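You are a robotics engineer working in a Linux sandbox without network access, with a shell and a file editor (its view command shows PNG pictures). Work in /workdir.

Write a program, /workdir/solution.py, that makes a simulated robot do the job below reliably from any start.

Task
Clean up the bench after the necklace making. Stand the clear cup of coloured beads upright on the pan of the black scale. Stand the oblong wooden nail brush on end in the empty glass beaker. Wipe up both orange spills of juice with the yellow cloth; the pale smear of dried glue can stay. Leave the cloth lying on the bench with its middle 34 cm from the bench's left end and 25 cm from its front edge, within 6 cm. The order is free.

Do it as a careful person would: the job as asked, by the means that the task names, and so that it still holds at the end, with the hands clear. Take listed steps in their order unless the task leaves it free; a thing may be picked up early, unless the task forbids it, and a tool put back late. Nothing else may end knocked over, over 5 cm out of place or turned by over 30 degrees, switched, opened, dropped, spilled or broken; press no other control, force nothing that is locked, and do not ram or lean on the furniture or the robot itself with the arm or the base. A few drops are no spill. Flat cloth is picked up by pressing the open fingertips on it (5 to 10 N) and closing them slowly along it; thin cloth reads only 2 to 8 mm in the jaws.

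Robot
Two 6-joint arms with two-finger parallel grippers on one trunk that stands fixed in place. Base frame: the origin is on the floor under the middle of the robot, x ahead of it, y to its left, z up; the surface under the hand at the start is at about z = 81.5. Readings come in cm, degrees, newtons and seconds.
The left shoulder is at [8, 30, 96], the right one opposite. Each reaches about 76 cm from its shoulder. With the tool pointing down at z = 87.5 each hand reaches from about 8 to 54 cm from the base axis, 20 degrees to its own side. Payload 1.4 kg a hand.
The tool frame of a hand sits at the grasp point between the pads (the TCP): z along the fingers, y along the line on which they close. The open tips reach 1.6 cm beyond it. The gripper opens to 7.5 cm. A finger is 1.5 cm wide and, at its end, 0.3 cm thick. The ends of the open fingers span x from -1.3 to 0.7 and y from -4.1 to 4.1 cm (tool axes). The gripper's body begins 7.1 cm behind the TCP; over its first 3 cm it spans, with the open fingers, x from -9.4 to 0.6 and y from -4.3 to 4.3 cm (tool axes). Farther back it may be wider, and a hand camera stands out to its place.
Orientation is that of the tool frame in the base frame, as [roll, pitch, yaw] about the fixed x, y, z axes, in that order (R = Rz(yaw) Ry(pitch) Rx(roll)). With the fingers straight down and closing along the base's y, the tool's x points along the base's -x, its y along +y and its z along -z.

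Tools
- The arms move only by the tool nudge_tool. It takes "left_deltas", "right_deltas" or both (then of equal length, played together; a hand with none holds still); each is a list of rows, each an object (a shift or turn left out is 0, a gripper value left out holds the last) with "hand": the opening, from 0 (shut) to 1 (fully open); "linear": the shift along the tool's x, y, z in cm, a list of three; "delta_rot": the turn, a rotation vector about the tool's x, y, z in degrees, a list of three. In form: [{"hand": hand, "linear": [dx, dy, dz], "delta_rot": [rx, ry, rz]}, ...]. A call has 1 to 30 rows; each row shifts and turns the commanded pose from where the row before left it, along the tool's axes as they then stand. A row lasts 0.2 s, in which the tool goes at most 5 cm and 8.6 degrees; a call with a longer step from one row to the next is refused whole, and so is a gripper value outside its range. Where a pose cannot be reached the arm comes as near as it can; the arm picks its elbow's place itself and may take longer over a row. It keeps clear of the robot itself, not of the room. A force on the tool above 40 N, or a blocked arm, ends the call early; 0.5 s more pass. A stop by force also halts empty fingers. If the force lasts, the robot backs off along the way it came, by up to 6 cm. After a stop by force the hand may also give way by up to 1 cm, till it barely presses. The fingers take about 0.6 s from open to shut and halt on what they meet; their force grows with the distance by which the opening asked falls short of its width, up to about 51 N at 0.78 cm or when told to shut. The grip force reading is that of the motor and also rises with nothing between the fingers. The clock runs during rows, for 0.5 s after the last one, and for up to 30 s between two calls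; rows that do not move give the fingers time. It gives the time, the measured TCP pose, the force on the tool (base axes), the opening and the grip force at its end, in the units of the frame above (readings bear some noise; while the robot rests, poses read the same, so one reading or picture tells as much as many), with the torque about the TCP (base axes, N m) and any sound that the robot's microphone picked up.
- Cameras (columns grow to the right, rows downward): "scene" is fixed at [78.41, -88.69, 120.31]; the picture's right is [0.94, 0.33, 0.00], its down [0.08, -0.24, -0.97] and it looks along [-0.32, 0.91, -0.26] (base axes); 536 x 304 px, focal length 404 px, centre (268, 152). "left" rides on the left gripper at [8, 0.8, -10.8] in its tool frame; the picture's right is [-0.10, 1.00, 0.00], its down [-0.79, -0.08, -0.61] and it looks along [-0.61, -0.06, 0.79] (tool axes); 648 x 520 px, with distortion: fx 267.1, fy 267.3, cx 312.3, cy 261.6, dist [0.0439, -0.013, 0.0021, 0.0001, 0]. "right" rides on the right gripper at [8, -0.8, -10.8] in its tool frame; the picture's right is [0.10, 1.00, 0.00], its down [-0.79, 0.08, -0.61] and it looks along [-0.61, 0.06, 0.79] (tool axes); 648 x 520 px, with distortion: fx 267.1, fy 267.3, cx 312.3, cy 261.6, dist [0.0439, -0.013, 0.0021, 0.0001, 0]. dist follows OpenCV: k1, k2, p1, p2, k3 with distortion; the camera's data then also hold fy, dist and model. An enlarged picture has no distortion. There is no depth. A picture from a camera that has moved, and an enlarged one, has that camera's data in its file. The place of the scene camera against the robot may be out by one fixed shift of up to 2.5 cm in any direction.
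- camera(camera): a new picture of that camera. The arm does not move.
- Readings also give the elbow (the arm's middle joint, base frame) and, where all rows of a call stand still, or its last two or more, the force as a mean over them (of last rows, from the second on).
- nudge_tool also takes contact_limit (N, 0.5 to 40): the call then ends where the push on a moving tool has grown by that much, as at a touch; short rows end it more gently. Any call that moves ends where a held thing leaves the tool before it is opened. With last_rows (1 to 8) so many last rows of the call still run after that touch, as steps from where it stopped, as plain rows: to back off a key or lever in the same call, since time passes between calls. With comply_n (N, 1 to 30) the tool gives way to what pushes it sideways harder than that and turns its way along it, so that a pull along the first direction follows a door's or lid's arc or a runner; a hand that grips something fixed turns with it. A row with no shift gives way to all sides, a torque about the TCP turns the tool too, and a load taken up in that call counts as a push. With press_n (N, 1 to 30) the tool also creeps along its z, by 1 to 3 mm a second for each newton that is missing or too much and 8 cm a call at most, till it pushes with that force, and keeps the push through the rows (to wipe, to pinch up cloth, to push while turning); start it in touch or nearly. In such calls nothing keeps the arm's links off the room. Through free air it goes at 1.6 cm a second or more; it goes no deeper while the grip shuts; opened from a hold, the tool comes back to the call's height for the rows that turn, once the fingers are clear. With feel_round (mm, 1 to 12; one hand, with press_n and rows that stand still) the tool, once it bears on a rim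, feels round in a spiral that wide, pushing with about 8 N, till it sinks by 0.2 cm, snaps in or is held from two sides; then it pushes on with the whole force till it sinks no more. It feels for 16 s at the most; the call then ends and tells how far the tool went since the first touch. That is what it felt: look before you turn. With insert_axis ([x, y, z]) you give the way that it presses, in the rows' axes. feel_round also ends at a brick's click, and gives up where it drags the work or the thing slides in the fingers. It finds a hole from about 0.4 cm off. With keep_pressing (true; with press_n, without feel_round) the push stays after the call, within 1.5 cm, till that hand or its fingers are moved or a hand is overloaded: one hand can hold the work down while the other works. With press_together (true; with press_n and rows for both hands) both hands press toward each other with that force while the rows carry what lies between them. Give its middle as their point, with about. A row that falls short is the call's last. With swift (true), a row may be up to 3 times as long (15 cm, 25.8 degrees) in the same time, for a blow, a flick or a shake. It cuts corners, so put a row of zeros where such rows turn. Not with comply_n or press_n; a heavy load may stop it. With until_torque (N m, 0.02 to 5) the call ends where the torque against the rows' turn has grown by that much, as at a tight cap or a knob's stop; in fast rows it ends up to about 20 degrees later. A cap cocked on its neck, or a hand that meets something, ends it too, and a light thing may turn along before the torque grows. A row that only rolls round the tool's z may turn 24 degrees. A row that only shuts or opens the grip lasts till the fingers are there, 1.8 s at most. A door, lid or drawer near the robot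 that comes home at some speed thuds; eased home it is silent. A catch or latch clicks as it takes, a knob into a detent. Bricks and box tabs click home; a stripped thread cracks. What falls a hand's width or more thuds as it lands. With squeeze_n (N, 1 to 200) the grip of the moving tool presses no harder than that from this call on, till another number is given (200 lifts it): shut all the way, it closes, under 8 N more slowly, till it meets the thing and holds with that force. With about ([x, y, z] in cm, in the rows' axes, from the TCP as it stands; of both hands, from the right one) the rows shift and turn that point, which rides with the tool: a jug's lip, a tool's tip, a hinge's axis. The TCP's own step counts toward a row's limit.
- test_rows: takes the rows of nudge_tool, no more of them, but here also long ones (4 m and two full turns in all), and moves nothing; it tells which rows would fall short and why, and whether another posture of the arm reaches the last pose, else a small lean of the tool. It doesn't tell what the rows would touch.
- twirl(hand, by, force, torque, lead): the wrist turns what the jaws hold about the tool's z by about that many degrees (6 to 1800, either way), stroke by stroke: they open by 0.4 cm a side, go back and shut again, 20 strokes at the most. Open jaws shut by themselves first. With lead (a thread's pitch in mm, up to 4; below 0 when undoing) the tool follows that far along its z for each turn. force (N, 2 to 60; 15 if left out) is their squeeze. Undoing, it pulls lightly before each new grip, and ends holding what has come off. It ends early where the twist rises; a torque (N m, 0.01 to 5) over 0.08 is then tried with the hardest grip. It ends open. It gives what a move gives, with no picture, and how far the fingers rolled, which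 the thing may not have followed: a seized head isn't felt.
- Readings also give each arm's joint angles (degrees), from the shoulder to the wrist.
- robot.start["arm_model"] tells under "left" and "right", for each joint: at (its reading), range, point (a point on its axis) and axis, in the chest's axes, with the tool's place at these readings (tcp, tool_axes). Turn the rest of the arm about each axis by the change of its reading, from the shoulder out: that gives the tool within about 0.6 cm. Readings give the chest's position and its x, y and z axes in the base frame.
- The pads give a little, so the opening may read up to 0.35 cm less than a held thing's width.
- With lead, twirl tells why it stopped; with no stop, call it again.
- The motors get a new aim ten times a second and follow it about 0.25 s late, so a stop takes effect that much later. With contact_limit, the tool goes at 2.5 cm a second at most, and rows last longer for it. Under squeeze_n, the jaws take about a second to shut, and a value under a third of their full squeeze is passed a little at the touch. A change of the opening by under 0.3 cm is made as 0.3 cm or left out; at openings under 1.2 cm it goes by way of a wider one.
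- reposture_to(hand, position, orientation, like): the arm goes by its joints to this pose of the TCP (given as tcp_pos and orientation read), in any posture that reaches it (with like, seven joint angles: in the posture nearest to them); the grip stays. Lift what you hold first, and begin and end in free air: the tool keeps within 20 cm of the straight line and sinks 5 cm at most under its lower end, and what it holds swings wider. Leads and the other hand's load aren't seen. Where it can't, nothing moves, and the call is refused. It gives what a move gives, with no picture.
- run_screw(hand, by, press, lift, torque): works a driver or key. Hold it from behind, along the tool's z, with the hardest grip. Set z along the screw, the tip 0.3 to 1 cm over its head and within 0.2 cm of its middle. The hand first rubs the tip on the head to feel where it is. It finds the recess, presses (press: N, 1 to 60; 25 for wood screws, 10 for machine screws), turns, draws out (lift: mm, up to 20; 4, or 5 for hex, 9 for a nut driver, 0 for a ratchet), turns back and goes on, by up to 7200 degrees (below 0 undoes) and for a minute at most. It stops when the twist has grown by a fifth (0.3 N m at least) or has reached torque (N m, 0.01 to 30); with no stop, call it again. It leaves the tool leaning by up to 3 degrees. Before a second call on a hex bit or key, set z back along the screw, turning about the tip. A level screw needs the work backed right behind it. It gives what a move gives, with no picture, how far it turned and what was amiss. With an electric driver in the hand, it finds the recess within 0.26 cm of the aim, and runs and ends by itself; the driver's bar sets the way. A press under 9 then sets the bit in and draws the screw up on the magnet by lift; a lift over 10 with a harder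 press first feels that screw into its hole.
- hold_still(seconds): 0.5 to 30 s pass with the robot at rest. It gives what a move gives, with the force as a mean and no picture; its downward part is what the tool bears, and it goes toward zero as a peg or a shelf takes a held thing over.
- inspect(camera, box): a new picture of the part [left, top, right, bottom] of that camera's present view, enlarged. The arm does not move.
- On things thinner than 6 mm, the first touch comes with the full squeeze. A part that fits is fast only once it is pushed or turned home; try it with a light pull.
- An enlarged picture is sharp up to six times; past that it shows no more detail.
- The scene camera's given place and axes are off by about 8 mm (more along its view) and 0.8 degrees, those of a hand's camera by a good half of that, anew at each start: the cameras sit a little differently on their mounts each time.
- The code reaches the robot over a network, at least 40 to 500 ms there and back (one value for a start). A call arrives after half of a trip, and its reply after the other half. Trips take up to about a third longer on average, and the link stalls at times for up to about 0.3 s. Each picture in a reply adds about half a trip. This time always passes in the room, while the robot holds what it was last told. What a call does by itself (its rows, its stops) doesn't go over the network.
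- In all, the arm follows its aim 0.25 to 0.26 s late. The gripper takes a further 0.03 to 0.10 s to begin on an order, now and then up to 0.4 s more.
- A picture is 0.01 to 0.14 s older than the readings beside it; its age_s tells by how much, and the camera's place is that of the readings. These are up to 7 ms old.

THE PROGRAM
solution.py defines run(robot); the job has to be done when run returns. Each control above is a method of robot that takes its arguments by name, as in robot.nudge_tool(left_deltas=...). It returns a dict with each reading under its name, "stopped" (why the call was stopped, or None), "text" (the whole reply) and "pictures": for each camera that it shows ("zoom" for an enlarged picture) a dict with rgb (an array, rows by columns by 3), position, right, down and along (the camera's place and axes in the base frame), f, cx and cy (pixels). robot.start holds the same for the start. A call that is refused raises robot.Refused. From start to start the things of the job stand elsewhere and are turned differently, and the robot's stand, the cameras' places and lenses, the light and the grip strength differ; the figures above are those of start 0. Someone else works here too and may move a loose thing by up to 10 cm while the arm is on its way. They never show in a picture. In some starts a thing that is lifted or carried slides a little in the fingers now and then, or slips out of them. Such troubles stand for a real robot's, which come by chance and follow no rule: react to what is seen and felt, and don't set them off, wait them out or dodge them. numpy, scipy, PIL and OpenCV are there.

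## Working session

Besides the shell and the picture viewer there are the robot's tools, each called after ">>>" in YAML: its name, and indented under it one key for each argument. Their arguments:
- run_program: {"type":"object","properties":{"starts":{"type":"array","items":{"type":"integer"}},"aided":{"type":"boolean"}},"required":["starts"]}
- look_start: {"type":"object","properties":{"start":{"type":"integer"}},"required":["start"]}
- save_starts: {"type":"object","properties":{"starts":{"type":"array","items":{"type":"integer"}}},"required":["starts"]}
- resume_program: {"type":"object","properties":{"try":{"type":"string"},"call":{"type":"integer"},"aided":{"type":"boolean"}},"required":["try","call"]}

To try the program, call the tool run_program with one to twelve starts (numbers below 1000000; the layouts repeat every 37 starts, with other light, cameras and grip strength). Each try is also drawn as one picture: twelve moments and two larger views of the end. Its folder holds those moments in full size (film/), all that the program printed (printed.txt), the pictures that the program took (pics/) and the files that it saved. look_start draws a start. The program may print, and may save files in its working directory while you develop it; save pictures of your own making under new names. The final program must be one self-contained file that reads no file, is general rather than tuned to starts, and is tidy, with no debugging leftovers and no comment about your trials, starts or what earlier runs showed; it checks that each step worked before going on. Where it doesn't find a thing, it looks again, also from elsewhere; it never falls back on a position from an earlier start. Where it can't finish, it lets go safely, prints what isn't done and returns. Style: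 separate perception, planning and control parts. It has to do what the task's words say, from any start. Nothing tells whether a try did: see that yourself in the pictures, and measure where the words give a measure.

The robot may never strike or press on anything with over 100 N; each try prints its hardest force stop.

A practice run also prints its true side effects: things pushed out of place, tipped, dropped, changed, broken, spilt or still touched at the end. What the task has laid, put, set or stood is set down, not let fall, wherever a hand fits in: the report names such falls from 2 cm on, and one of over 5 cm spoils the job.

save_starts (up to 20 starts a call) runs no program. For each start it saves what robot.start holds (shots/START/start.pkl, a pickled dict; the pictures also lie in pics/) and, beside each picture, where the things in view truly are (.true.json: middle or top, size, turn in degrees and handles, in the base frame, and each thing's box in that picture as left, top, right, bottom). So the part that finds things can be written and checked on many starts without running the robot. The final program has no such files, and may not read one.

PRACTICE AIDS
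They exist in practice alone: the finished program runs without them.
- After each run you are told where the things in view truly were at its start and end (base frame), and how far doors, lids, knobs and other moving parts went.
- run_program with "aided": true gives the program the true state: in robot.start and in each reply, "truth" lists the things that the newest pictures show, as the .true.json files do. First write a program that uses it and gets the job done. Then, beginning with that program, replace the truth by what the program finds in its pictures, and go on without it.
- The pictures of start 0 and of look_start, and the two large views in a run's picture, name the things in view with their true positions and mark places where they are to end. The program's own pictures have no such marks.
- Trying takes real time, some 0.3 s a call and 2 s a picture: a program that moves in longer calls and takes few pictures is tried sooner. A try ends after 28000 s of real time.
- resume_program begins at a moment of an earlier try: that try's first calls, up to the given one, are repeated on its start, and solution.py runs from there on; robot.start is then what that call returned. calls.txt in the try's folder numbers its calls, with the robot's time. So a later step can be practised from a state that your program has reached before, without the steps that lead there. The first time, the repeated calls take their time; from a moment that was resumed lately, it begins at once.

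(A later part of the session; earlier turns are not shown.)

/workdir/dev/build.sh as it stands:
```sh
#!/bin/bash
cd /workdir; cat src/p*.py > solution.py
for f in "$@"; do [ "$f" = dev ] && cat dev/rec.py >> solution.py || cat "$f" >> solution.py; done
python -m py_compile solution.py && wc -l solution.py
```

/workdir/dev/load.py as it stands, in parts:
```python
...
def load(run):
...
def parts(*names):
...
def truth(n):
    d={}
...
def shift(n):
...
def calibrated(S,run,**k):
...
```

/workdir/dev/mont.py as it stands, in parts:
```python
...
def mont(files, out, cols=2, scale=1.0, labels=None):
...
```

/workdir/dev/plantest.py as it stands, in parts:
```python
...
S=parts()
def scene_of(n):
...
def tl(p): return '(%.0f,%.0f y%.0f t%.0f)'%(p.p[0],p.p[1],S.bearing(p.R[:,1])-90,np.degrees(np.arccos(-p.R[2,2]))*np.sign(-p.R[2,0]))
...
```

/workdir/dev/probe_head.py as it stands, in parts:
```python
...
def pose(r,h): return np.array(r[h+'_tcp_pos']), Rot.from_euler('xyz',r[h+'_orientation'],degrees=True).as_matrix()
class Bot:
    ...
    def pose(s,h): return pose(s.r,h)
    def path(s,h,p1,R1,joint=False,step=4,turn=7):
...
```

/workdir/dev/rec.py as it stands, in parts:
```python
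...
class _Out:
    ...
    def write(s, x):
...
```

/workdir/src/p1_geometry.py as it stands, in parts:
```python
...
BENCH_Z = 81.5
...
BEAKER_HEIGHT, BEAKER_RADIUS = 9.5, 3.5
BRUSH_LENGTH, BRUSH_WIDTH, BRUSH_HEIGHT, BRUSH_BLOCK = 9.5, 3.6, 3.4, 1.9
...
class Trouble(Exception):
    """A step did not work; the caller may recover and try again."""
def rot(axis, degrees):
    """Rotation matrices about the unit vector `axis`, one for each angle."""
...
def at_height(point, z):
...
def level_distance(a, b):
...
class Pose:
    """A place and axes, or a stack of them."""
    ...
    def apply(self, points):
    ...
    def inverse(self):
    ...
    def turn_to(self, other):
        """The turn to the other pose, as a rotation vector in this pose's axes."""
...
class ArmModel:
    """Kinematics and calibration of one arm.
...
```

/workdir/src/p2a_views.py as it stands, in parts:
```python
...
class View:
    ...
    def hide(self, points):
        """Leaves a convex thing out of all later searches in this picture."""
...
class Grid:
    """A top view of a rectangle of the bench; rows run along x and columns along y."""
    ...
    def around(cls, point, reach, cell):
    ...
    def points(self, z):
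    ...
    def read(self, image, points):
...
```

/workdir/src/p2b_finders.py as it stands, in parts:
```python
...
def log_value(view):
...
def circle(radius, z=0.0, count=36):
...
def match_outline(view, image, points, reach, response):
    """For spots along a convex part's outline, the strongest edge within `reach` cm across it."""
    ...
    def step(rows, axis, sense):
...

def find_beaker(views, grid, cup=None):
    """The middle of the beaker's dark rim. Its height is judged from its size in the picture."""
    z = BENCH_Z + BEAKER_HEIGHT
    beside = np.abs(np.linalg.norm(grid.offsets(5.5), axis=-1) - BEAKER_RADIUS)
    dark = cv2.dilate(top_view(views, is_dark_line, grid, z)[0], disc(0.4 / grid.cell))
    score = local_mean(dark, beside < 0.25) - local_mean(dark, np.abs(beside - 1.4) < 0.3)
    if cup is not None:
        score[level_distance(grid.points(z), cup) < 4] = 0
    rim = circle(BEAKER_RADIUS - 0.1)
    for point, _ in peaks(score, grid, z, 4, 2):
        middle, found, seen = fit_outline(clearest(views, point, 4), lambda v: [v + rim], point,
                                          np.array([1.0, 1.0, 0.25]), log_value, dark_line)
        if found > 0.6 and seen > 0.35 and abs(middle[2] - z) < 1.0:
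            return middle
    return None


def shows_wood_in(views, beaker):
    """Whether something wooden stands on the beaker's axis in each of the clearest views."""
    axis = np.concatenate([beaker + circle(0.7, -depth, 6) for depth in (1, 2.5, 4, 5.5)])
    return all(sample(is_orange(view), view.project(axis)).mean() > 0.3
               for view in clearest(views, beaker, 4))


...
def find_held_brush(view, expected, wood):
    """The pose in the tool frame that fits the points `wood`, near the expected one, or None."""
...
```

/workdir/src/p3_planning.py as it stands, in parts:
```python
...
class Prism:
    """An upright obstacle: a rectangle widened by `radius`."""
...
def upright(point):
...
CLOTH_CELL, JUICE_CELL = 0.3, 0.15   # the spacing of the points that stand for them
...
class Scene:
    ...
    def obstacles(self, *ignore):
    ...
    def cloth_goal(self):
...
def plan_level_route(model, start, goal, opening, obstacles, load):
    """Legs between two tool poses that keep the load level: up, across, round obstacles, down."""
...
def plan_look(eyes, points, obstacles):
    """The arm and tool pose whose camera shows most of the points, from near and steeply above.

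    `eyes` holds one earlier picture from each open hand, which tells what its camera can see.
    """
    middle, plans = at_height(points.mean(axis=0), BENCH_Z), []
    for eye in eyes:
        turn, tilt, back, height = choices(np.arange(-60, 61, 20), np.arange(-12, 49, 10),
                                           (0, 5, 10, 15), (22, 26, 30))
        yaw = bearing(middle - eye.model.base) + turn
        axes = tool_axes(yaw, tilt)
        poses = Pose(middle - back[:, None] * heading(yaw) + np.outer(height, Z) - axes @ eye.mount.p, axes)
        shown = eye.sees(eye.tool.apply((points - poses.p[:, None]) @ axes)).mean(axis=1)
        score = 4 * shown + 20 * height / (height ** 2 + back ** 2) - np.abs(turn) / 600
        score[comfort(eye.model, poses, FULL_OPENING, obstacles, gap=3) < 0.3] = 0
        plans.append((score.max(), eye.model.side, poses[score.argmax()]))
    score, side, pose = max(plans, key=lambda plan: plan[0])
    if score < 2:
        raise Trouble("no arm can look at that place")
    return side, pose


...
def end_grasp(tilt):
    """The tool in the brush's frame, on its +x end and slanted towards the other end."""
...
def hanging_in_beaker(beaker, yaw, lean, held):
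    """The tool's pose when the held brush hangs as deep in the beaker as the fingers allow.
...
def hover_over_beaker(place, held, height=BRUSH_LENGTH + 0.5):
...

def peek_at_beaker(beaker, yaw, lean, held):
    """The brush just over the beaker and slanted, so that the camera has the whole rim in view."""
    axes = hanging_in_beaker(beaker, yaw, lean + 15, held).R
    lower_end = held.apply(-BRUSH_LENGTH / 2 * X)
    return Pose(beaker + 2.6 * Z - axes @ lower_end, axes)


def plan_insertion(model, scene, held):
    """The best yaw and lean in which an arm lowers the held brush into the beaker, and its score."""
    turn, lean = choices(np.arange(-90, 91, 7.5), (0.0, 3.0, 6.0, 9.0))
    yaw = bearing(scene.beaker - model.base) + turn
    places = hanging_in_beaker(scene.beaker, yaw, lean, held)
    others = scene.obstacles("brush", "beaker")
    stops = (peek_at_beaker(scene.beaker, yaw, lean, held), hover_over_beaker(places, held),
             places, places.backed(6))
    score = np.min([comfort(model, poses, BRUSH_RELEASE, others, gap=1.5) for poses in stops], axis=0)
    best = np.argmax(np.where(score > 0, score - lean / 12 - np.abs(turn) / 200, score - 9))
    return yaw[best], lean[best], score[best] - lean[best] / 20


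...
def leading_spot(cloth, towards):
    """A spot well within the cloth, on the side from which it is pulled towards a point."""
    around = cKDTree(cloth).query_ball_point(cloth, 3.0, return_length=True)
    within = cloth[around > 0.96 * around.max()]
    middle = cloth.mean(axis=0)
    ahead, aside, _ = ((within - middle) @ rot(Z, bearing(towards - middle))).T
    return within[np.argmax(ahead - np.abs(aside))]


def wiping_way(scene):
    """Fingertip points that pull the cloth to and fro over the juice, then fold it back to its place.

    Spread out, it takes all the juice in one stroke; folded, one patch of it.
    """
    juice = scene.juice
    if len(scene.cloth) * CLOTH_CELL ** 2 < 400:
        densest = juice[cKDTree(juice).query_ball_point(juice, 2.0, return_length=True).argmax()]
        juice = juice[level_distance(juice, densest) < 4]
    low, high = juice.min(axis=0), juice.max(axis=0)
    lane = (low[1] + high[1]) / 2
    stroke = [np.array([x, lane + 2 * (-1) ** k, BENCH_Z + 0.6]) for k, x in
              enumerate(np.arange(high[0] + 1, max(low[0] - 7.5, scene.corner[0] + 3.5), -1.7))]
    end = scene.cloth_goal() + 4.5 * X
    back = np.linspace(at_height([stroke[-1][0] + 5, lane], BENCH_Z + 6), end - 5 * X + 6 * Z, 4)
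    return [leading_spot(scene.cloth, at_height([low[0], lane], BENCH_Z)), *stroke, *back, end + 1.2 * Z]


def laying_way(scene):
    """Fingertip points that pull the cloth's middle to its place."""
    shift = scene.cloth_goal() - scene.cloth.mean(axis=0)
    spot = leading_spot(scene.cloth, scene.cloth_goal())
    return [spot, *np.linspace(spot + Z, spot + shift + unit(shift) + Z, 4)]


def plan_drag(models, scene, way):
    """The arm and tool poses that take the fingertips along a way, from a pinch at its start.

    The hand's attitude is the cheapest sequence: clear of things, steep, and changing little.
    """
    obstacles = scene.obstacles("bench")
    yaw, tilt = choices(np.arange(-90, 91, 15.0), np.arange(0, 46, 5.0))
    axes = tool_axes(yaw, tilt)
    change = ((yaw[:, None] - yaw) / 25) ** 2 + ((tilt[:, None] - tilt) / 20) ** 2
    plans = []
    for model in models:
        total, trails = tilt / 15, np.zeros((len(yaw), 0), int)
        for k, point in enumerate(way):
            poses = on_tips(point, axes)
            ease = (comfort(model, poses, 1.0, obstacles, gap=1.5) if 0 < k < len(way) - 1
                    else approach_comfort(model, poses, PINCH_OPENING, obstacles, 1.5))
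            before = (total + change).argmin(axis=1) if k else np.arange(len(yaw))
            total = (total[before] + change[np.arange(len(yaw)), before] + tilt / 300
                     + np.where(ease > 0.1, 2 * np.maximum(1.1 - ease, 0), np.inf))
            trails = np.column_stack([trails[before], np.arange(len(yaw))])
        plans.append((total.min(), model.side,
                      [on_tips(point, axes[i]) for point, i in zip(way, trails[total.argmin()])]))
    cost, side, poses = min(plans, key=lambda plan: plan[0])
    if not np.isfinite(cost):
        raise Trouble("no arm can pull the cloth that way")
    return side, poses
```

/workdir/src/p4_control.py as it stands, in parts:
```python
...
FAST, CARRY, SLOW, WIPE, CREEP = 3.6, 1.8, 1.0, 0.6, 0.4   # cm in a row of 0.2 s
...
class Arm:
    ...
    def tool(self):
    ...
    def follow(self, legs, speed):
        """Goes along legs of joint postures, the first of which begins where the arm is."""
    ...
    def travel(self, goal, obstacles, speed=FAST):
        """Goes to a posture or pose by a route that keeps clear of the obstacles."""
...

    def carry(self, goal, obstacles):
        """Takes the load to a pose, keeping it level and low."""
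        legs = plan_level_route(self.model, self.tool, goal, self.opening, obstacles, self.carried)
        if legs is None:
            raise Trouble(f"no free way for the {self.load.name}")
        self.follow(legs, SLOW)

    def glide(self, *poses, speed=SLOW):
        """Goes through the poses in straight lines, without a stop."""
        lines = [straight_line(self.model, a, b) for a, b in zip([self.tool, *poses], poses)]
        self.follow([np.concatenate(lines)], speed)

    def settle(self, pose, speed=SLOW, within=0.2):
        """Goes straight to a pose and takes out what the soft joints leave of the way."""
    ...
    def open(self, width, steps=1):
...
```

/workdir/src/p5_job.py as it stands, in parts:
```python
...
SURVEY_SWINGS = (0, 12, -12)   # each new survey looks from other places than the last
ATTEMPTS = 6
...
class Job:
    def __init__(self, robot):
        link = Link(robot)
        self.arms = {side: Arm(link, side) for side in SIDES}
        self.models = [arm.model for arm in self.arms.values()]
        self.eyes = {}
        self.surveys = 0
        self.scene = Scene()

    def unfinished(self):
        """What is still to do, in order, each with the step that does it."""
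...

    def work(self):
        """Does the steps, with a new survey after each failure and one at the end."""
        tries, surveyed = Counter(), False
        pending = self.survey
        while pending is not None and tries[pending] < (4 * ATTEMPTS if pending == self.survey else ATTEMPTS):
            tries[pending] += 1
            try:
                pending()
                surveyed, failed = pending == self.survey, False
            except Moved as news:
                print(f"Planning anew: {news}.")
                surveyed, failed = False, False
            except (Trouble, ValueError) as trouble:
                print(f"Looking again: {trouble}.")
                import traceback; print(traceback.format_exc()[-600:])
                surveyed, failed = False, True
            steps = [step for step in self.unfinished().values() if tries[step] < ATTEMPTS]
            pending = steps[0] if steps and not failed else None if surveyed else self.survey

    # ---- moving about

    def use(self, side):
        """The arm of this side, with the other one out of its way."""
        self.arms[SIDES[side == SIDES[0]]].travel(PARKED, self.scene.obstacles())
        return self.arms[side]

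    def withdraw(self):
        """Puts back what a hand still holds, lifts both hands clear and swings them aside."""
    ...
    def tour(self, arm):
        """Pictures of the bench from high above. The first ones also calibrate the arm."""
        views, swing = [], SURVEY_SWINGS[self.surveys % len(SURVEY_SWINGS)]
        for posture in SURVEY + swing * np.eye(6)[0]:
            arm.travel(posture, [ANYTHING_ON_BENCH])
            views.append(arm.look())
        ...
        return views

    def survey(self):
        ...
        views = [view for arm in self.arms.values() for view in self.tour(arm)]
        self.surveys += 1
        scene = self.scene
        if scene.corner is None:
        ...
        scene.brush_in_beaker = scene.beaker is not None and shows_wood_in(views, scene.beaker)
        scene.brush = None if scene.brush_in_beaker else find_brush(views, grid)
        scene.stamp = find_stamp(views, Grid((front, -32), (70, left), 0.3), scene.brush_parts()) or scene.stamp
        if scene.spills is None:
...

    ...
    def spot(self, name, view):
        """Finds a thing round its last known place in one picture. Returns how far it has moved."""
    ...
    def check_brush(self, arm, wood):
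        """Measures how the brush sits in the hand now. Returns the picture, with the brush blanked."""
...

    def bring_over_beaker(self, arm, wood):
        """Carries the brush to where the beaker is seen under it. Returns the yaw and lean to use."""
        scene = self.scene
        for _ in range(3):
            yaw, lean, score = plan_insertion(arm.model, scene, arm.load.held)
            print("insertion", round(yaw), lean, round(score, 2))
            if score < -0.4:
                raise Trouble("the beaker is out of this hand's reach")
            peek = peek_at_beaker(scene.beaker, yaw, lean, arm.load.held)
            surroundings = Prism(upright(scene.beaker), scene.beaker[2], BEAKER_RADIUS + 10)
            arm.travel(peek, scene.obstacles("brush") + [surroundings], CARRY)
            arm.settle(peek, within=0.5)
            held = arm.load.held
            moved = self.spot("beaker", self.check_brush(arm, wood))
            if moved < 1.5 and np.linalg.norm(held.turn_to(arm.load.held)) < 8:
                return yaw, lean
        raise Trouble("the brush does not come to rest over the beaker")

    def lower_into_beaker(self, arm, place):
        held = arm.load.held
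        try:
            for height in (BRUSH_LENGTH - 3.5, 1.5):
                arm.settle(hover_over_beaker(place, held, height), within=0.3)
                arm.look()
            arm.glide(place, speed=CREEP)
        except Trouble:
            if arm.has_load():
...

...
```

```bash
        arm.open(BRUSH_RELEASE)
        arm.glide(arm.tool.backed(3).shifted(Z), arm.tool.backed(8).shifted(5 * Z))

    # ---- the cloth

    def inspect_cloth(self):
        """Finds where the cloth lies and what is left of the juice."""
        scene = self.scene
        middle = self.place_of("cloth")
        views = [self.look_down_on(np.concatenate([scene.cloth[::40], middle + circle(15, count=24)]))]
        if scene.spills is not None:
            margin = np.concatenate([scene.spills[::20] + step for step in circle(4, count=4)])
            if views[0].sees(margin).min() < 0.5:
                views.append(self.look_down_on(margin))
        if not self.seek("cloth", views, Grid.around(middle, SEARCH_REACH + 14, CLOTH_CELL)):
            raise Trouble("the cloth is out of sight")
        if scene.spills is not None:
            view = views[-1]
            low = np.maximum(scene.spills.min(axis=0) - 10, [scene.corner[0] + 1, -np.inf, 0])
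            grid = Grid(low, scene.spills.max(axis=0) + 8, JUICE_CELL)
            cloth = find_cloth([view], Grid.around(middle, SEARCH_REACH + 14, CLOTH_CELL))
            for part in scene.brush_parts() + scene.stamp_parts() + scene.cup_parts():
                view.hide(part)
            scene.juice = find_juice(view, grid, scene.cloth if cloth is None else cloth,
                                     scene.spills if scene.juice is None else scene.juice)
            print("juice", round(len(scene.juice) * JUICE_CELL ** 2, 2), scene.juice.mean(0) if len(scene.juice) else "", "cloth area", round(len(scene.cloth) * .09))

    def drag_cloth(self, way):
        """Pinches the cloth at the first point of a way, takes it along the rest and lets go."""
        scene = self.scene
        side, (pinch, *poses) = plan_drag(self.models, scene, way)
        print("drag", side, [(p.p.round(0), round(float(bearing(p.R[:, 1]) - 90)), round(np.degrees(np.arccos(-p.R[2, 2])))) for p in (pinch, poses[len(poses) // 2], poses[-1])])
        arm = self.use(side)
        arm.open(PINCH_OPENING)
        arm.travel(standoff(pinch, APPROACH), scene.obstacles())
        arm.settle(standoff(pinch, APPROACH / 2), within=0.6)
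        view = arm.look()
        around = way[0] + circle(2.0, count=12)
        if sample(is_cloth(view), view.project(around))[view.sees(around) > 0.5].mean() < 0.7:
            arm.glide(standoff(pinch, APPROACH))
            self.inspect_cloth()
            raise Moved("the cloth is not under the fingers")
        arm.settle(pinch.shifted(0.8 * Z), within=0.4)
        arm.pinch()
        print("pinched", arm.opening, arm.tool.p - pinch.p)
        if arm.opening < 0.12:
            raise Trouble("the fingers did not catch the cloth")
        arm.load = Load("cloth", np.zeros((0, 3)), upright([0, 0, 0]), pinch.shifted(Z), arm.opening, PINCH_OPENING)
        arm.settle(pinch.shifted(1.2 * Z), within=0.5)
        arm.glide(*poses, speed=WIPE)
        print("dragged", arm.opening, arm.tool.p - poses[-1].p)
        arm.open(PINCH_OPENING)
        arm.glide(standoff(poses[-1], APPROACH))
        scene.cloth = scene.cloth + (scene.cloth_goal() - self.place_of("cloth"))
        self.inspect_cloth()

    def wipe(self):
        self.place_of("spills")
        if self.scene.juice is None:
            self.inspect_cloth()
        if not self.scene.juice_is_gone():
            self.drag_cloth(wiping_way(self.scene))

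    def lay_cloth(self):
        self.place_of("cloth")
        self.drag_cloth(laying_way(self.scene))


def run(robot):
    job = Job(robot)
    job.work()
    for name in job.unfinished():
        print(f"Not done: {name}.")
EOF
sed -i 's/^import heapq/import heapq\nfrom collections import Counter/' src/p1_geometry.py
sed -i "s/sc.obstacles(\['brush'\])/sc.obstacles('brush')/" dev/plantest.py
dev/build.sh dev; python -m pyflakes solution.py 2>/dev/null | head; python dev/plantest.py 0 3 4 10 23 27 | cut -c1-250
```

```text
1833 solution.py
0 cup r (40,-30 y5 t26)(60,-26 y-23 t26) 1.2 off[-0.3 -0. ] brush l 6.2 (46,33 y-258 t-25)(27,-17 y-73 t65) 1.1 legs 3 0.8s
3 cup r (42,-37 y-5 t26)(59,-36 y-33 t26) 1.2 off[-0.3  0. ] TURN l (43,16 y-56 t15)(42,14 y45 t15) 2.4 brush l 6.2 (40,12 y-135 t-25)(28,-25 y-68 t65) 1.1 legs 2 2.2s
4 cup r (41,-21 y20 t26)(60,-26 y-23 t26) 1.2 off[-0.3 -0. ] brush l 6.2 (47,28 y-90 t-20)(23,-11 y-83 t70) 0.9 legs 2 0.9s
10 cup r (34,-42 y-17 t26)(58,-41 y-28 t26) 1.2 off[-1.2  0.2] TURN l (44,8 y-40 t15)(42,10 y45 t15) 2.4 brush l 6.2 (40,8 y-135 t-25)(24,-20 y-86 t65) 1.1 legs 2 2.2s
23 cup r (44,-1 y42 t55)(66,-2 y8 t55) 0.9 off[-1.1 -0.6] TURN l (45,52 y53 t15)(46,50 y90 t15) 2.5 brush l 6.2 (46,46 y-90 t-25)(30,16 y-61 t65) 1.1 legs 2 4.7s
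27 cup r (36,-27 y13 t26)(60,-26 y-23 t26) 1.2 off[-0.3 -0. ] brush l 6.2 (44,29 y-234 t-30)(27,-11 y-71 t60) 0.4 legs 2 0.9s
```

```bash
cd /workdir && cat > dev/dragtest.py <<'EOF'
import sys; sys.path.insert(0,'/workdir/dev')
from plantest import *
for n in map(int,sys.argv[1:]) if sys.argv[1:] else range(37):
    st=pickle.load(open(f'/workdir/shots/{n}/start.pkl','rb')); M=[S.ArmModel(s,st) for s in S.SIDES]; sc=scene_of(n); sh=shift(n); t=time.time()
    sc.cup=np.array([61.5,-23,83.3])+sh; sc.brush=None; sc.brush_in_beaker=True
    sc.cloth=S.Grid((43.7,-5.8),(67.9,18.1),.3).points(81.5).reshape(-1,3)+sh
    P=S.Grid((28,-5),(40,22),.15).points(81.5).reshape(-1,3); sc.juice=P[(S.level_distance(P,[34.1,15])<2.5)|(S.level_distance(P,[34.1,2])<2.5)]+sh
    try:
        w=S.wiping_way(sc); side,ps=S.plan_drag(M,sc,w); o=side[0]+' '+' '.join(tl(p) for p in ps[:2]+ps[8:9]+ps[-1:])
    except S.Trouble as e: o=str(e)
    print(n,(sc.beaker-sh)[:2],o,'%.1fs'%(time.time()-t))
print(np.array(w))
EOF
python dev/dragtest.py 0 1 2 10 15 23 27 32 35 36
```

```text
0 [ 27.5 -17.4] l (46,7 y-75 t10) (37,11 y-75 t5) (26,7 y-75 t0) (49,6 y-75 t15) 0.5s
1 [ 24.6 -13.5] l (46,37 y-30 t0) (37,41 y-30 t0) (26,37 y-30 t0) (49,36 y-30 t5) 0.3s
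2 [ 24.5 -11. ] r (46,-3 y0 t10) (37,0 y0 t5) (26,-4 y0 t0) (49,-4 y0 t15) 0.5s
10 [23.6 -6.3] r (46,-8 y30 t5) (37,-5 y30 t0) (26,-9 y30 t0) (49,-9 y30 t10) 0.6s
15 [23.6 -8.3] r (46,-3 y0 t10) (37,0 y0 t5) (26,-4 y0 t0) (49,-4 y0 t15) 0.5s
23 [ 25.7 -10. ] l (51,32 y-15 t5) (42,36 y-15 t0) (31,32 y-15 t0) (54,31 y-15 t10) 0.3s
27 [ 27.4 -12. ] l (46,7 y-75 t10) (37,11 y-75 t5) (26,7 y-75 t0) (49,6 y-75 t15) 0.6s
32 [31.6 -6.2] r (46,-8 y30 t5) (37,-5 y30 t0) (26,-9 y30 t0) (49,-9 y30 t10) 0.6s
35 [35.7 -8.9] r (46,-3 y0 t10) (37,0 y0 t5) (26,-4 y0 t0) (49,-4 y0 t15) 0.5s
36 [33.  -9.6] r (46,-8 y30 t5) (37,-5 y30 t0) (26,-9 y30 t0) (49,-9 y30 t10) 0.6s
[[46.1  -7.9  81.5 ]
 [37.55 -4.5  82.1 ]
 [35.85 -8.5  82.1 ]
 [34.15 -4.5  82.1 ]
 [32.45 -8.5  82.1 ]
 [30.75 -4.5  82.1 ]
 [29.05 -8.5  82.1 ]
 [27.35 -4.5  82.1 ]
 [25.65 -8.5  82.1 ]
 [30.65 -6.5  87.5 ]
 [35.27 -7.33 87.5 ]
 [39.88 -8.17 87.5 ]
 [44.5  -9.   87.5 ]
 [49.5  -9.   82.7 ]]
```

```bash
cd /workdir && python - <<'EOF'
p='src/p3_planning.py'; s=open(p).read()
s=s.replace("query_ball_point(cloth, 3.0, return_length=True)\n    within = cloth[around > 0.96 * around.max()]","query_ball_point(cloth, 3.5, return_length=True)\n    within = cloth[around > 0.97 * around.max()]")
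s=s.replace("total, trails = tilt / 15, np.zeros","total, trails = tilt / 20 + np.abs(yaw) / 60, np.zeros")
open(p,'w').write(s)
EOF
python dev/dragtest.py 0 2 32; dev/build.sh dev
```

```text
0 [ 27.5 -17.4] l (46,7 y0 t10) (37,10 y0 t5) (26,6 y0 t0) (49,6 y0 t15) 0.4s
2 [ 24.5 -11. ] r (46,-3 y0 t10) (37,0 y0 t5) (26,-4 y0 t0) (49,-4 y0 t15) 0.4s
32 [31.6 -6.2] r (46,-8 y0 t10) (37,-5 y0 t5) (26,-9 y0 t0) (49,-9 y0 t10) 0.4s
[[46.7  -7.9  81.5 ]
 [37.55 -4.5  82.1 ]
 [35.85 -8.5  82.1 ]
 [34.15 -4.5  82.1 ]
 [32.45 -8.5  82.1 ]
 [30.75 -4.5  82.1 ]
 [29.05 -8.5  82.1 ]
 [27.35 -4.5  82.1 ]
 [25.65 -8.5  82.1 ]
 [30.65 -6.5  87.5 ]
 [35.27 -7.33 87.5 ]
 [39.88 -8.17 87.5 ]
 [44.5  -9.   87.5 ]
 [49.5  -9.   82.7 ]]
1833 solution.py
```

>>> run_program:
  starts: [0,32]

```text
start 0: the program ran to its end; ended at 349 s after 178 calls; force stops 0; side effects: none; picture: runs/014_start0/film.png
truly, at the start (base frame, cm): bead cup middle [40.4, -26.8, 85.8], turned -80.0 degrees; kitchen scale pan top [61.8, -23.0, 83.3], turned -90.0 degrees; nail brush middle [46.6, 30.0, 83.2], turned -78.0 degrees; lab beaker middle [27.5, -17.4, 86.2], turned -173.0 degrees; cleaning cloth middle [56.2, 5.8, 81.6], its own corners [[43.9, 18.4, 81.6], [43.5, -5.5, 81.7], [67.7, -6.2, 81.6], [68.1, 17.7, 81.6]], 100% lying open; long workbench top [56.0, -45.0, 81.5], turned -90.0 degrees; index card middle [32.0, 27.0, 81.6], turned -90.0 degrees; rubber stamp middle [53.0, 30.0, 85.4], turned -90.0 degrees; battery tester middle [57.0, -60.0, 82.9], turned -98.0 degrees; plywood offcut middle [52.0, -34.0, 81.8], turned -40.0 degrees; ink pad middle [70.0, 26.0, 82.3], turned -90.0 degrees; left spring contact middle [61.1, -43.2, 84.1], slid to -0.0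 (shut 0.0, open 0.4); battery tray middle [56.0, -74.0, 82.4], turned -90.0 degrees; kitchen scale tare button middle [51.4, -28.5, 83.4], slid to -0.0 (shut 0.0, open 0.2); rechargeable battery middle [56.0, -78.2, 82.6], turned 0.0 degrees; battery charger middle [66.0, -45.0, 82.9], turned -90.0 degrees
truly, at the end (base frame, cm): bead cup middle [60.5, -23.2, 87.6], turned -107.0 degrees; kitchen scale pan top [61.8, -23.0, 83.3], turned -90.0 degrees; nail brush middle [27.8, -17.4, 86.6], turned 114.0 degrees; lab beaker middle [27.6, -17.3, 86.2], turned -173.0 degrees; cleaning cloth middle [43.4, 6.9, 82.8], its own corners [[37.5, 6.9, 83.0], [39.6, 6.0, 82.6], [42.6, 0.1, 81.6], [39.8, 13.7, 81.6]], 21% lying open; index card middle [32.0, 27.0, 81.6], turned -90.0 degrees; plywood offcut middle [52.0, -34.0, 81.8], turned -40.0 degrees; battery tester middle [57.0, -60.0, 82.9], turned -98.0 degrees; rubber stamp middle [53.0, 30.0, 85.4], turned -90.0 degrees; kitchen scale tare button middle [51.4, -28.5, 83.4], slid to -0.0 (shut 0.0, open 0.2); test key middle [59.2, -60.3, 84.4], slid to -0.0 (shut 0.0, open 0.2); rechargeable battery middle [56.0, -70.2, 82.6], turned 0.0 degrees; left spring contact middle [61.1, -43.2, 84.1], slid to -0.0 (shut 0.0, open 0.4)
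truly, parts that move: left spring contact slides from 0 (shut) to 4 (open) mm: -0 at the start, -0 to -0 on the way, -0 at the end; kitchen scale tare button slides from 0 (shut) to 2 (open) mm: -0 at the start, -0 to -0 on the way, -0 at the end; test key slides from 0 (shut) to 2 (open) mm: -0 at the start, -0 to -0 on the way, -0 at the end; tester spring contact slides from 0 (shut) to 4 (open) mm: -0 at the start, -0 to -0 on the way, -0 at the end; right spring contact slides from 0 (shut) to 4 (open) mm: -0 at the start, -0 to -0 on the way, -0 at the end; charger switch turns from -12 (shut) to 12 (open) degrees: -12 at the start, -12 to -12 on the way, -12 at the end

start 32: the program ran to its end; ended at 149 s after 79 calls; force stops 0; side effects: brush is still touched; picture: runs/014_start32/film.png
truly, at the start (base frame, cm): bead cup middle [39.1, -23.3, 85.8], turned 86.0 degrees; kitchen scale pan top [61.8, -38.0, 83.3], turned -90.0 degrees; nail brush middle [42.4, 11.8, 83.2], turned -37.0 degrees; lab beaker middle [31.6, -21.2, 86.2], turned -48.0 degrees; cleaning cloth middle [56.2, -9.2, 81.6], its own corners [[43.9, 3.4, 81.6], [43.5, -20.5, 81.7], [67.7, -21.2, 81.6], [68.1, 2.7, 81.6]], 100% lying open; long workbench top [56.0, -60.0, 81.5], turned -90.0 degrees; kitchen scale middle [60.0, -38.0, 82.4], turned -90.0 degrees; kitchen scale tare button middle [51.4, -43.5, 83.4], slid to -0.0 (shut 0.0, open 0.2); plywood offcut middle [52.0, -49.0, 81.8], turned -40.0 degrees; rubber stamp middle [53.0, 15.0, 85.4], turned -90.0 degrees; index card middle [32.0, 12.0, 81.6], turned -90.0 degrees; plywood offcut middle [73.0, -27.0, 81.8], turned -110.0 degrees; battery charger middle [66.0, -60.0, 82.9], turned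 -90.0 degrees; ink pad middle [70.0, 11.0, 82.3], turned -90.0 degrees; charger switch middle [69.5, -62.7, 84.6], turned to -12.0 degrees (shut -12.0, open 12.0)
truly, at the end (base frame, cm): bead cup middle [60.8, -37.4, 87.6], turned 48.0 degrees; kitchen scale pan top [61.8, -38.0, 83.3], turned -90.0 degrees; nail brush middle [31.8, -22.6, 97.0], turned 112.0 degrees; lab beaker middle [31.6, -21.2, 86.2], turned -48.0 degrees; cleaning cloth middle [56.2, -9.2, 81.6], its own corners [[43.9, 3.4, 81.6], [43.5, -20.5, 81.7], [67.7, -21.2, 81.6], [68.1, 2.7, 81.6]], 100% lying open; long workbench top [56.0, -60.0, 81.5], turned -90.0 degrees; kitchen scale tare button middle [51.4, -43.5, 83.4], slid to -0.0 (shut 0.0, open 0.2); kitchen scale middle [60.0, -38.0, 82.4], turned -90.0 degrees; plywood offcut middle [52.0, -49.0, 81.8], turned -40.0 degrees; index card middle [32.0, 12.0, 81.6], turned -90.0 degrees
truly, parts that move: kitchen scale tare button slides from 0 (shut) to 2 (open) mm: -0 at the start, -0 to -0 on the way, -0 at the end; charger switch turns from -12 (shut) to 12 (open) degrees: -12 at the start, -12 to -12 on the way, -12 at the end; left spring contact slides from 0 (shut) to 4 (open) mm: -0 at the start, -0 to -0 on the way, -0 at the end; right spring contact slides from 0 (shut) to 4 (open) mm: -0 at the start, -0 to -0 on the way, -0 at the end; test key slides from 0 (shut) to 2 (open) mm: -0 at the start, -0 to -0 on the way, -0 at the end; tester spring contact slides from 0 (shut) to 4 (open) mm: -0 at the start, -0 to -0 on the way, -0 at the end
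```

```bash
cd /workdir
tail -n +3 runs/014_start0/out.txt | sed 's/array//g; s/np.float64//g' | cut -c1-170; echo; sed -n '14,50p' runs/014_start32/out.txt | sed 's/array//g; s/np.float64//g' | cut -c1-170
```

```text
[28 41s] scale [ 59.53 -23.99  81.5 ] 12
[28 41s] cup [ 40.4  -26.42  81.5 ] 12
[28 41s] beaker [ 27.77 -17.21  90.64] 12
[28 41s] cloth [56.39  5.92 81.5 ] 12
[28 41s] spills [(([34.36,  2.14, 81.5 ]), 19), (([34.16, 15.25, 81.5 ]), 18)] corner [20.2 40.6 81.5]
[28 41s] survey: in beaker False brush (([47.11, 30.15, 83.2 ]), 100, ([0., 0., 1.])) stamp [53.2 30.4 81.5]
[31 50s] cup [ 40.62 -27.04  81.5 ] 1
[34 53s] cup [ 40.62 -27.32  81.5 ] 1
[36 60s] cup grip 0.51 17.3
[39 68s] held cup [ 60.66 -24.06  84.8 ] [ 61.13 -23.53  84.8 ] 0.51
[40 70s] down [ 60.77 -24.06  83.  ] [4.1, 0.0, 3.6]
[43 76s] cup [ 60.95 -23.77  83.3 ] 1
[48 86s] brush [46.55 30.51 83.2 ] 1
[51 90s] brush [42.72 34.48 83.2 ] 1
[52 93s] Planning anew: the brush has moved.
[55 96s] brush [42.56 34.43 83.2 ] 1
[58 100s] brush [42.51 34.37 83.2 ] 1
[61 105s] brush grip 3.49 51.2
[63 107s] held brush 3.49 (([ 3.05, -0.01,  2.21]), ([-0.2 , -5.93,  1.13]))
[63 107s] insertion -65 0.0 1.5
[67 120s] held brush 3.49 (([ 3.07, -0.04,  2.23]), ([-0.  ,  1.22, -0.08]))
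[67 120s] beaker [ 28.15 -17.35  91.61] 1
[70 124s] held brush 3.49 (([ 3.11, -0.1 ,  2.24]), ([-0.07, -1.55, -0.25]))
[76 132s] brush down [ 0.04  0.05 -0.05] [ 28.19 -17.29  88.1 ]
[84 144s] cloth [57.73  4.53 81.5 ] 2
[84 144s] juice 42.7 [34.31  8.79 81.5 ] cloth area 468
[84 144s] drag left [(([47.,  6., 83.]), 0, 10), (([26.,  7., 84.]), 0, 0), (([49.,  7., 84.]), 0, 15)]
[91 163s] pinched 0.22 [ 0.96 -0.16  0.04]
[100 198s] dragged 0.22 [ 0.09 -0.56  1.28]
[107 208s] cloth [47.74  7.62 81.5 ] 2
[107 208s] juice 1.06 [29.22  5.66 81.5 ] cloth area 217
[107 208s] drag left [(([45.,  8., 83.]), 0, 5), (([29.,  6., 89.]), 0, 5), (([49.,  7., 84.]), 0, 15)]
[114 227s] pinched 0.7 [ 0.42 -0.35  0.17]
[122 256s] dragged 0.67 [-0.35 -0.07  0.74]
[129 266s] cloth [50.98  5.8  81.5 ] 2
[129 266s] juice 0.0  cloth area 133
[129 266s] drag left [(([47.,  6., 83.]), 0, 10), (([43.,  7., 84.]), 0, 5), (([41.,  7., 84.]), 0, 5)]
[136 285s] pinched 0.61 [ 0.8  -0.19  0.16]
[141 295s] dragged 0.51 [ 0.17  0.17 -0.22]
[148 305s] cloth [43.96  7.25 81.5 ] 2
[148 305s] juice 0.0  cloth area 115
[178 349s] scale [ 59.67 -23.61  81.5 ] 12
[178 349s] cup [ 61.13 -23.58  83.3 ] 12
[178 349s] beaker [ 27.68 -17.29  90.81] 12
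[178 349s] cloth [43.93  7.39 81.5 ] 12
[178 349s] survey: in beaker True brush None stamp [53.5 30.4 81.5]
[178 349s] real 1319 cpu 21

[47 80s] cup [ 61.13 -37.75  83.3 ] 1
[52 93s] brush [42.66 11.98 83.2 ] 1
[54 95s] brush [42.74 12.02 83.2 ] 1
[59 103s] brush grip 3.51 52.7
[62 113s] down [42.12 10.01 83.36] [2.7, -0.9, 5.1]
[65 118s] brush [42.19 10.27 83.2 ] 1
[69 128s] brush [42.08 10.43 83.2 ] 1
[71 131s] brush [42.09 10.43 83.2 ] 1
[73 135s] brush grip 3.51 52.0
[75 137s] held brush 3.51 (([ 2.85, -0.03,  2.  ]), ([-0.12, -5.8 ,  0.07]))
[75 137s] insertion -63 0.0 0.66
[79 149s] held brush 3.51 (([ 2.89, -0.03,  2.05]), ([-0.03,  0.42,  0.12]))
[79 149s] beaker not seen 1
[79 149s] Looking again: the beaker is out of sight.
[79 149s] Traceback (most recent call last):
  File "solution.py", line 1464, in work
    pending()
    ~~~~~~~^^
  File "solution.py", line 1674, in brush_to_beaker
    yaw, lean = self.bring_over_beaker(arm, wood)
                ~~~~~~~~~~~~~~~~~~~~~~^^^^^^^^^^^
  File "solution.py", line 1712, in bring_over_beaker
    moved = self.spot("beaker", self.check_brush(arm, wood))
  File "solution.py", line 1566, in spot
    raise Trouble(f"the {name} is out of sight")
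<run_path>.Trouble: the beaker is out of sight
[79 149s] 
[79 149s] Looking again: no free way for the brush.
[79 149s] back (most recent call last):
  File "solution.py", line 1464, in work
    pending()
    ~~~~~~~^^
  File "solution.py", line 1514, in survey
    self.withdraw()
    ~~~~~~~~~~~~~^^
  File "solution.py", line 1487, in withdraw
    self.hover(arm, arm.load.home)
```

```bash
cd /workdir; python - <<'EOF'
import sys; sys.path.insert(0,'dev')
from load import *
from mont import mont
ims=[];lab=[]
for run,calls in (('014_start32',[79]),('014_start0',[67,72,74,79,82,84,105,107,127,146,148])):
    L=load(run)
    for i,(n,k,r) in enumerate(L):
        for c,p in r.get('pictures',{}).items():
            if any(abs(i-x)<=0 for x in calls): ims.append(p['rgb'][::-1,::-1,::-1].copy()); lab.append(str(i))
    print([i for i,(n,k,r) in enumerate(L) if r.get('pictures') and i>60])
mont(ims,'view/a.png',4,.62,lab)
EOF
```

```text
[65, 69, 71, 75, 79]
[63, 67, 70, 73, 75, 79, 82, 84, 88, 105, 107, 111, 127, 129, 133, 146, 148, 154, 156, 158, 160, 162, 164, 167, 169, 171, 173, 175, 177]
```

View /workdir/view/a.png

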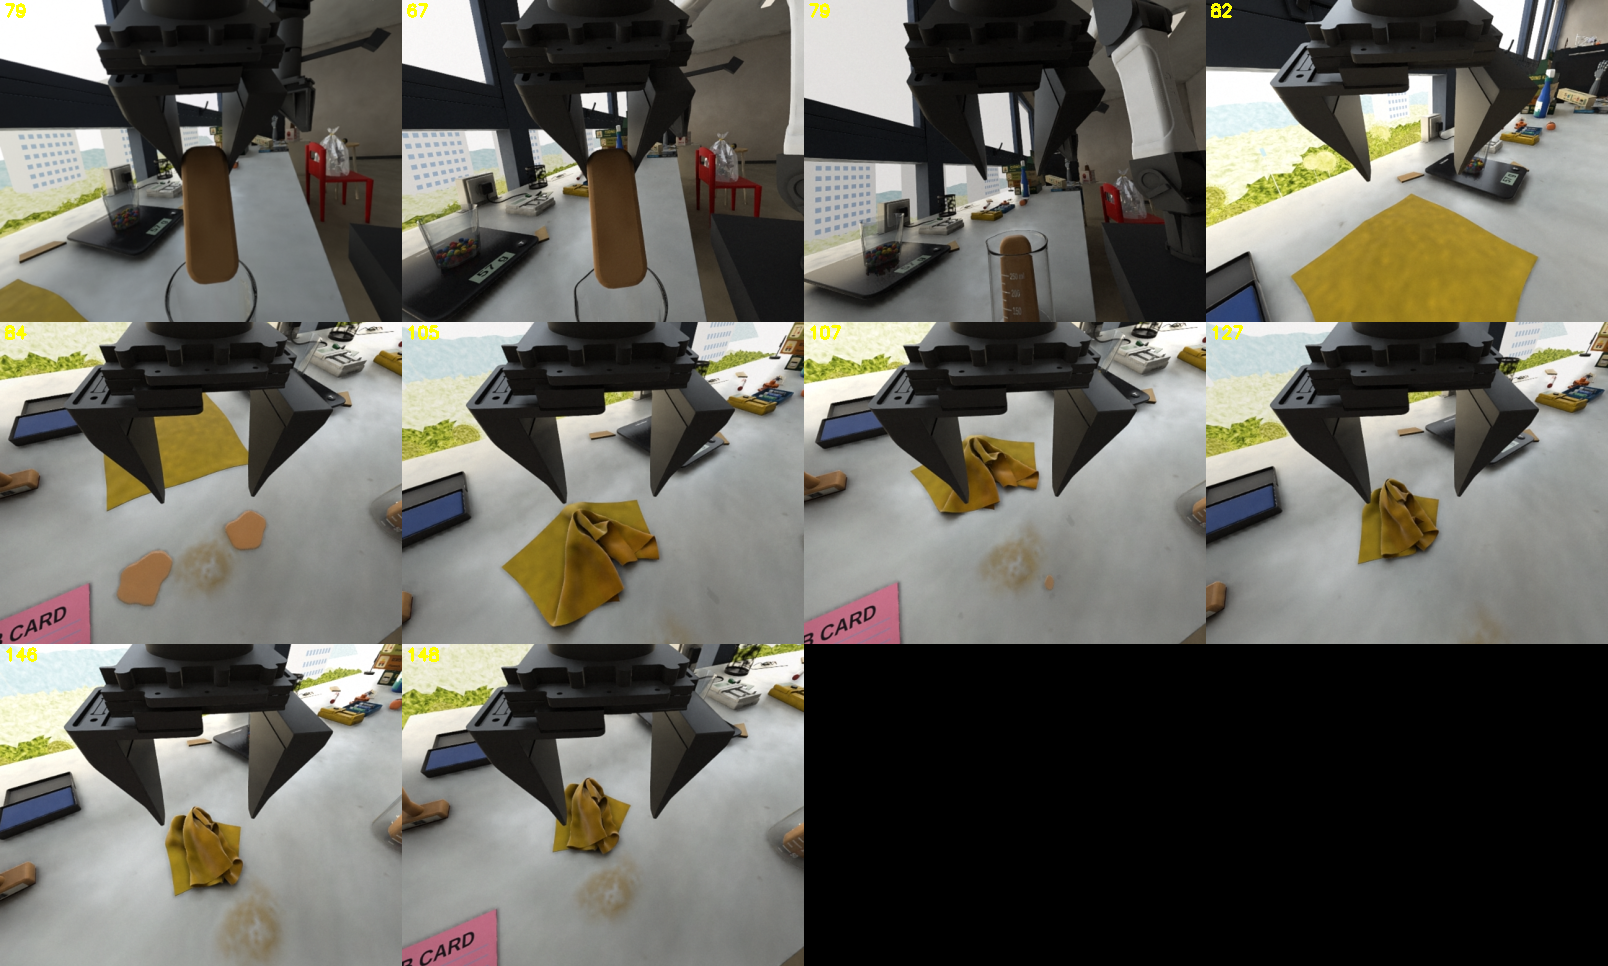

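```bash
cd /workdir && cat > dev/ed.py <<'EOF'
def edit(p,*pairs):
    p='/workdir/src/'+p; s=open(p).read()
    for a,b in pairs:
        assert s.count(a)==1,(p,a,s.count(a))
        s=s.replace(a,b)
    open(p,'w').write(s)
def between(p,a,b,new):
    """replace from the start of a up to (not including) b; b=None: to the end"""
    p='/workdir/src/'+p; s=open(p).read(); assert s.count(a)==1,(a,s.count(a)); i=s.index(a); j=len(s) if b is None else s.index(b,i+1)
    open(p,'w').write(s[:i]+new+s[j:])
EOF
python - <<'EOF'
import sys; sys.path.insert(0,'dev')
from ed import *
edit('p2b_finders.py',
('''def find_beaker(''','''BEAKER_RIM = circle(BEAKER_RADIUS - 0.08)


def find_beaker('''),
('''    rim = circle(BEAKER_RADIUS - 0.1)
''',''),
("lambda v: [v + rim], point,","lambda v: [v + BEAKER_RIM], point,"),
('''def shows_wood_in(''','''def beaker_is_at(view, beaker):
    """Whether the part of the rim that should be in view shows as a dark line."""
    *_, found = match_outline(view, log_value(view), beaker + BEAKER_RIM, 0.6, dark_line)
    print("rim share", found.mean(), len(found))
    return len(found) < 6 or found.mean() > 0.45


def shows_wood_in('''))
between('p3_planning.py','def peek_at_beaker(','def plan_insertion(','''def peek_at_beaker(model, beaker, yaw, lean, held):
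    """The brush high, slanted and beside the beaker, so that the camera has the whole rim in view."""
    axes = hanging_in_beaker(beaker, yaw, lean + 15, held).R
    beside = beaker + rot(Z, yaw) @ [-3, 6.5 * model.sign, 2.6]
    return Pose(beside - axes @ held.apply(-BRUSH_LENGTH / 2 * X), axes)


''')
edit('p3_planning.py',
("peek_at_beaker(scene.beaker,","peek_at_beaker(model, scene.beaker,"),
("(0, 5, 10, 15), (22, 26, 30))","(0, 5, 10, 15, 20), (22, 26, 30, 34))"),
("score = 4 * shown + 20 * height","score = 6 * shown + 20 * height"),("    if score < 2:\n","    if score < 3:\n"))
between('p3_planning.py','def wiping_way(','def laying_way(','''def wiping_way(scene):
    """Fingertip points that pull the cloth to and fro over the juice, then back to its place.

    Spread out, it takes all the juice in one long stroke and is folded over on the way back.
    Once folded, it takes one patch at a time.
    """
    juice, spread = scene.juice, len(scene.cloth) * CLOTH_CELL ** 2 > 350
    if not spread:
        densest = juice[cKDTree(juice).query_ball_point(juice, 2.0, return_length=True).argmax()]
        juice = juice[level_distance(juice, densest) < 4]
    low, high = juice.min(axis=0), juice.max(axis=0)
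    lane = (low[1] + high[1]) / 2
    nearest = max(low[0] - (7.5 if spread else 4.5), scene.corner[0] + 3.5)
    stroke = [np.array([x, lane + 2 * (-1) ** k, BENCH_Z + 0.6])
              for k, x in enumerate(np.arange(max(high[0], nearest + 2) + 1, nearest, -1.7))]
    end, lift = scene.cloth_goal() + (3.5 if spread else 1) * X, (6 if spread else 3) * Z
    back = np.linspace(at_height([stroke[-1][0] + 5, lane], BENCH_Z), end - 5 * X, 4) + lift
    return [leading_spot(scene.cloth, at_height([low[0], lane], BENCH_Z)), *stroke, *back, end + 1.2 * Z]


''')
between('p4_control.py','    def carry(','    def glide(','''    def carry(self, goal, obstacles):
        """Takes the load to a pose, level and low. All but the cup may go another way if need be."""
        legs = plan_level_route(self.model, self.tool, goal, self.opening, obstacles, self.carried)
        if legs is not None:
            self.follow(legs, SLOW)
        elif self.load.name != "cup":
            self.travel(goal, obstacles, CARRY)
        else:
            raise Trouble("no free way for the cup")

''')
between('p5_job.py','    def work(self):','    # ---- moving about','''    def next_step(self):
        return next((step for step in self.unfinished().values() if self.tries[step] < ATTEMPTS), None)

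    def attempt(self, step):
        """Runs a step. Returns whether the scene is still known well enough to go on."""
        self.tries[step] += 1
        try:
            step()
        except Moved as news:
            print(f"Planning anew: {news}.")
        except (Trouble, ValueError) as trouble:
            print(f"Looking again: {trouble}.")
            if not isinstance(trouble, Trouble): import traceback; print(traceback.format_exc()[-600:])
            return False
        return True

    def work(self):
        """Does what is unfinished, with a new survey after each failure and one at the end."""
        while any(self.attempt(self.survey) for _ in SURVEY_SWINGS) and self.next_step():
            while self.next_step() and self.attempt(self.next_step()):
                pass

''')
edit('p5_job.py',("        self.surveys = 0\n","        self.tries = Counter()\n"),("        self.surveys += 1\n",""),
("SURVEY_SWINGS[self.surveys % len(SURVEY_SWINGS)]","SURVEY_SWINGS[(self.tries[self.survey] - 1) % len(SURVEY_SWINGS)]"))
between('p5_job.py','        yaw, lean = self.bring_over_beaker(arm, wood)','        scene.brush = None\n        scene.brush_in_beaker = shows','''        self.lower_into_beaker(arm, self.bring_over_beaker(arm, wood))
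''')
between('p5_job.py','    def bring_over_beaker(','    def lower_into_beaker(','''    def bring_over_beaker(self, arm, wood):
        """Carries the brush till it hangs over the beaker's middle. Returns the pose to lower it to."""
        scene, load = self.scene, arm.load
        for _ in range(ATTEMPTS):
            yaw, lean, score = plan_insertion(arm.model, scene, load.held)
            print("insertion", round(yaw), lean, round(score, 2))
            if score < -0.4:
                raise Trouble("the beaker is out of this hand's reach")
            surroundings = Prism(upright(scene.beaker), scene.beaker[2], BEAKER_RADIUS + 10)
            arm.travel(peek_at_beaker(arm.model, scene.beaker, yaw, lean, load.held),
                       scene.obstacles("brush") + [surroundings], CARRY)
            held = load.held
            moved = self.spot("beaker", self.check_brush(arm, wood))
            if moved > 1.5 or np.linalg.norm(held.turn_to(load.held)) > 8:
                continue
            held = load.held
            place = hanging_in_beaker(scene.beaker, yaw, lean, held)
            arm.glide(hover_over_beaker(place, held, BRUSH_LENGTH + 1.5), speed=CARRY)
            arm.settle(hover_over_beaker(place, held))
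            view = self.check_brush(arm, wood)
            lower_ends = [pose.apply(-BRUSH_LENGTH / 2 * X) for pose in (held, load.held)]
            if beaker_is_at(view, scene.beaker) and np.linalg.norm(np.subtract(*lower_ends)) < 0.4:
                return place
        raise Trouble("the brush does not come to rest over the beaker")

''')
EOF
cat > dev/dbg2.py <<'EOF'
import sys,warnings; sys.path.insert(0,'/workdir/dev'); warnings.simplefilter('ignore')
from load import *
S=parts(); S.print=lambda *a:None
for run,n,cs in (('011_start3',3,(81,83)),('014_start0',0,(67,70)),('014_start32',32,(79,))):
    M,V=calibrated(S,run); b=np.array(truth(n)['lab beaker']['centre']); b[2]=90.9
    for v in V['left']:
        if v.call in cs:
            held=S.find_held_brush(v,S.end_grasp(20.).inverse(),S.BRUSH_WOOD); v.hide(v.tool.apply(held.apply(S.BRUSH_BODY)))
            f=lambda d:S.match_outline(v,S.log_value(v),b+d+S.BEAKER_RIM,.6,S.dark_line)[-1]
            print(run,v.call,len(f(0)),round(f(0).mean(),2),[[(round(float(f(d).mean()),1),len(f(d))) for d in S.circle(r,count=6)] for r in (2,5)])
EOF
python dev/dbg2.py;  python dev/plantest.py | sed 's/cup.*off\[[^]]*\]//' | awk '{print $1,$2,$(NF-3),$(NF-1)}' | tr '\n' '|'
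```

```text
011_start3 81 18 0.54 [[(0.3, 22), (0.3, 11), (0.3, 9), (0.2, 18), (0.3, 25), (0.5, 25)], [(0.2, 33), (nan, 0), (nan, 0), (0.1, 23), (0.0, 52), (0.6, 25)]]
011_start3 83 22 0.26 [[(0.4, 25), (0.5, 16), (0.4, 12), (0.2, 22), (0.1, 27), (0.5, 28)], [(0.2, 39), (0.1, 7), (nan, 0), (0.0, 25), (0.0, 52), (0.4, 20)]]
014_start0 67 25 0.24 [[(0.2, 29), (0.2, 19), (0.2, 16), (0.1, 25), (0.0, 34), (0.4, 32)], [(0.0, 41), (0.0, 13), (nan, 0), (0.0, 30), (0.0, 59), (0.0, 5)]]
014_start0 70 24 0.29 [[(0.3, 26), (0.1, 18), (0.1, 20), (0.1, 26), (0.1, 32), (0.5, 32)], [(0.0, 37), (nan, 0), (nan, 0), (0.1, 26), (0.0, 67), (0.0, 33)]]
014_start32 79 27 0.37 [[(0.2, 31), (0.2, 21), (0.2, 17), (0.1, 27), (0.0, 35), (0.4, 37)], [(0.0, 45), (0.0, 15), (nan, 0), (0.0, 29), (0.0, 60), (nan, 0)]]
0 brush 1.1 3|1 TURN 1.1 2|2 brush 1.1 2|3 TURN 1.1 2|4 brush 0.9 2|5 brush 1.1 2|6 brush 1.1 2|7 TURN 1.1 2|8 TURN 1.1 2|9 brush 1.1 2|10 TURN 1.1 2|11 TURN 1.1 2|12 brush 1.1 2|13 brush 1.1 2|14 TURN 1.1 2|15 TURN 1.1 2|16 brush 1.1 2|17 TURN 1.1 2|18 TURN 1.1 2|19 brush 1.1 2|20 brush 1.1 2|21 TURN 1.1 2|22 brush 1.1 2|23 TURN 1.1 2|24 TURN 1.1 2|25 brush 1.1 2|26 brush 1.1 3|27 brush 0.4 2|28 brush 1.1 2|29 TURN 1.1 2|30 TURN 1.1 2|31 brush 1.1 2|32 TURN 1.1 2|33 brush 1.1 2|34 brush 1.1 2|35 TURN 1.1 2|36 brush 1.1 2|
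```

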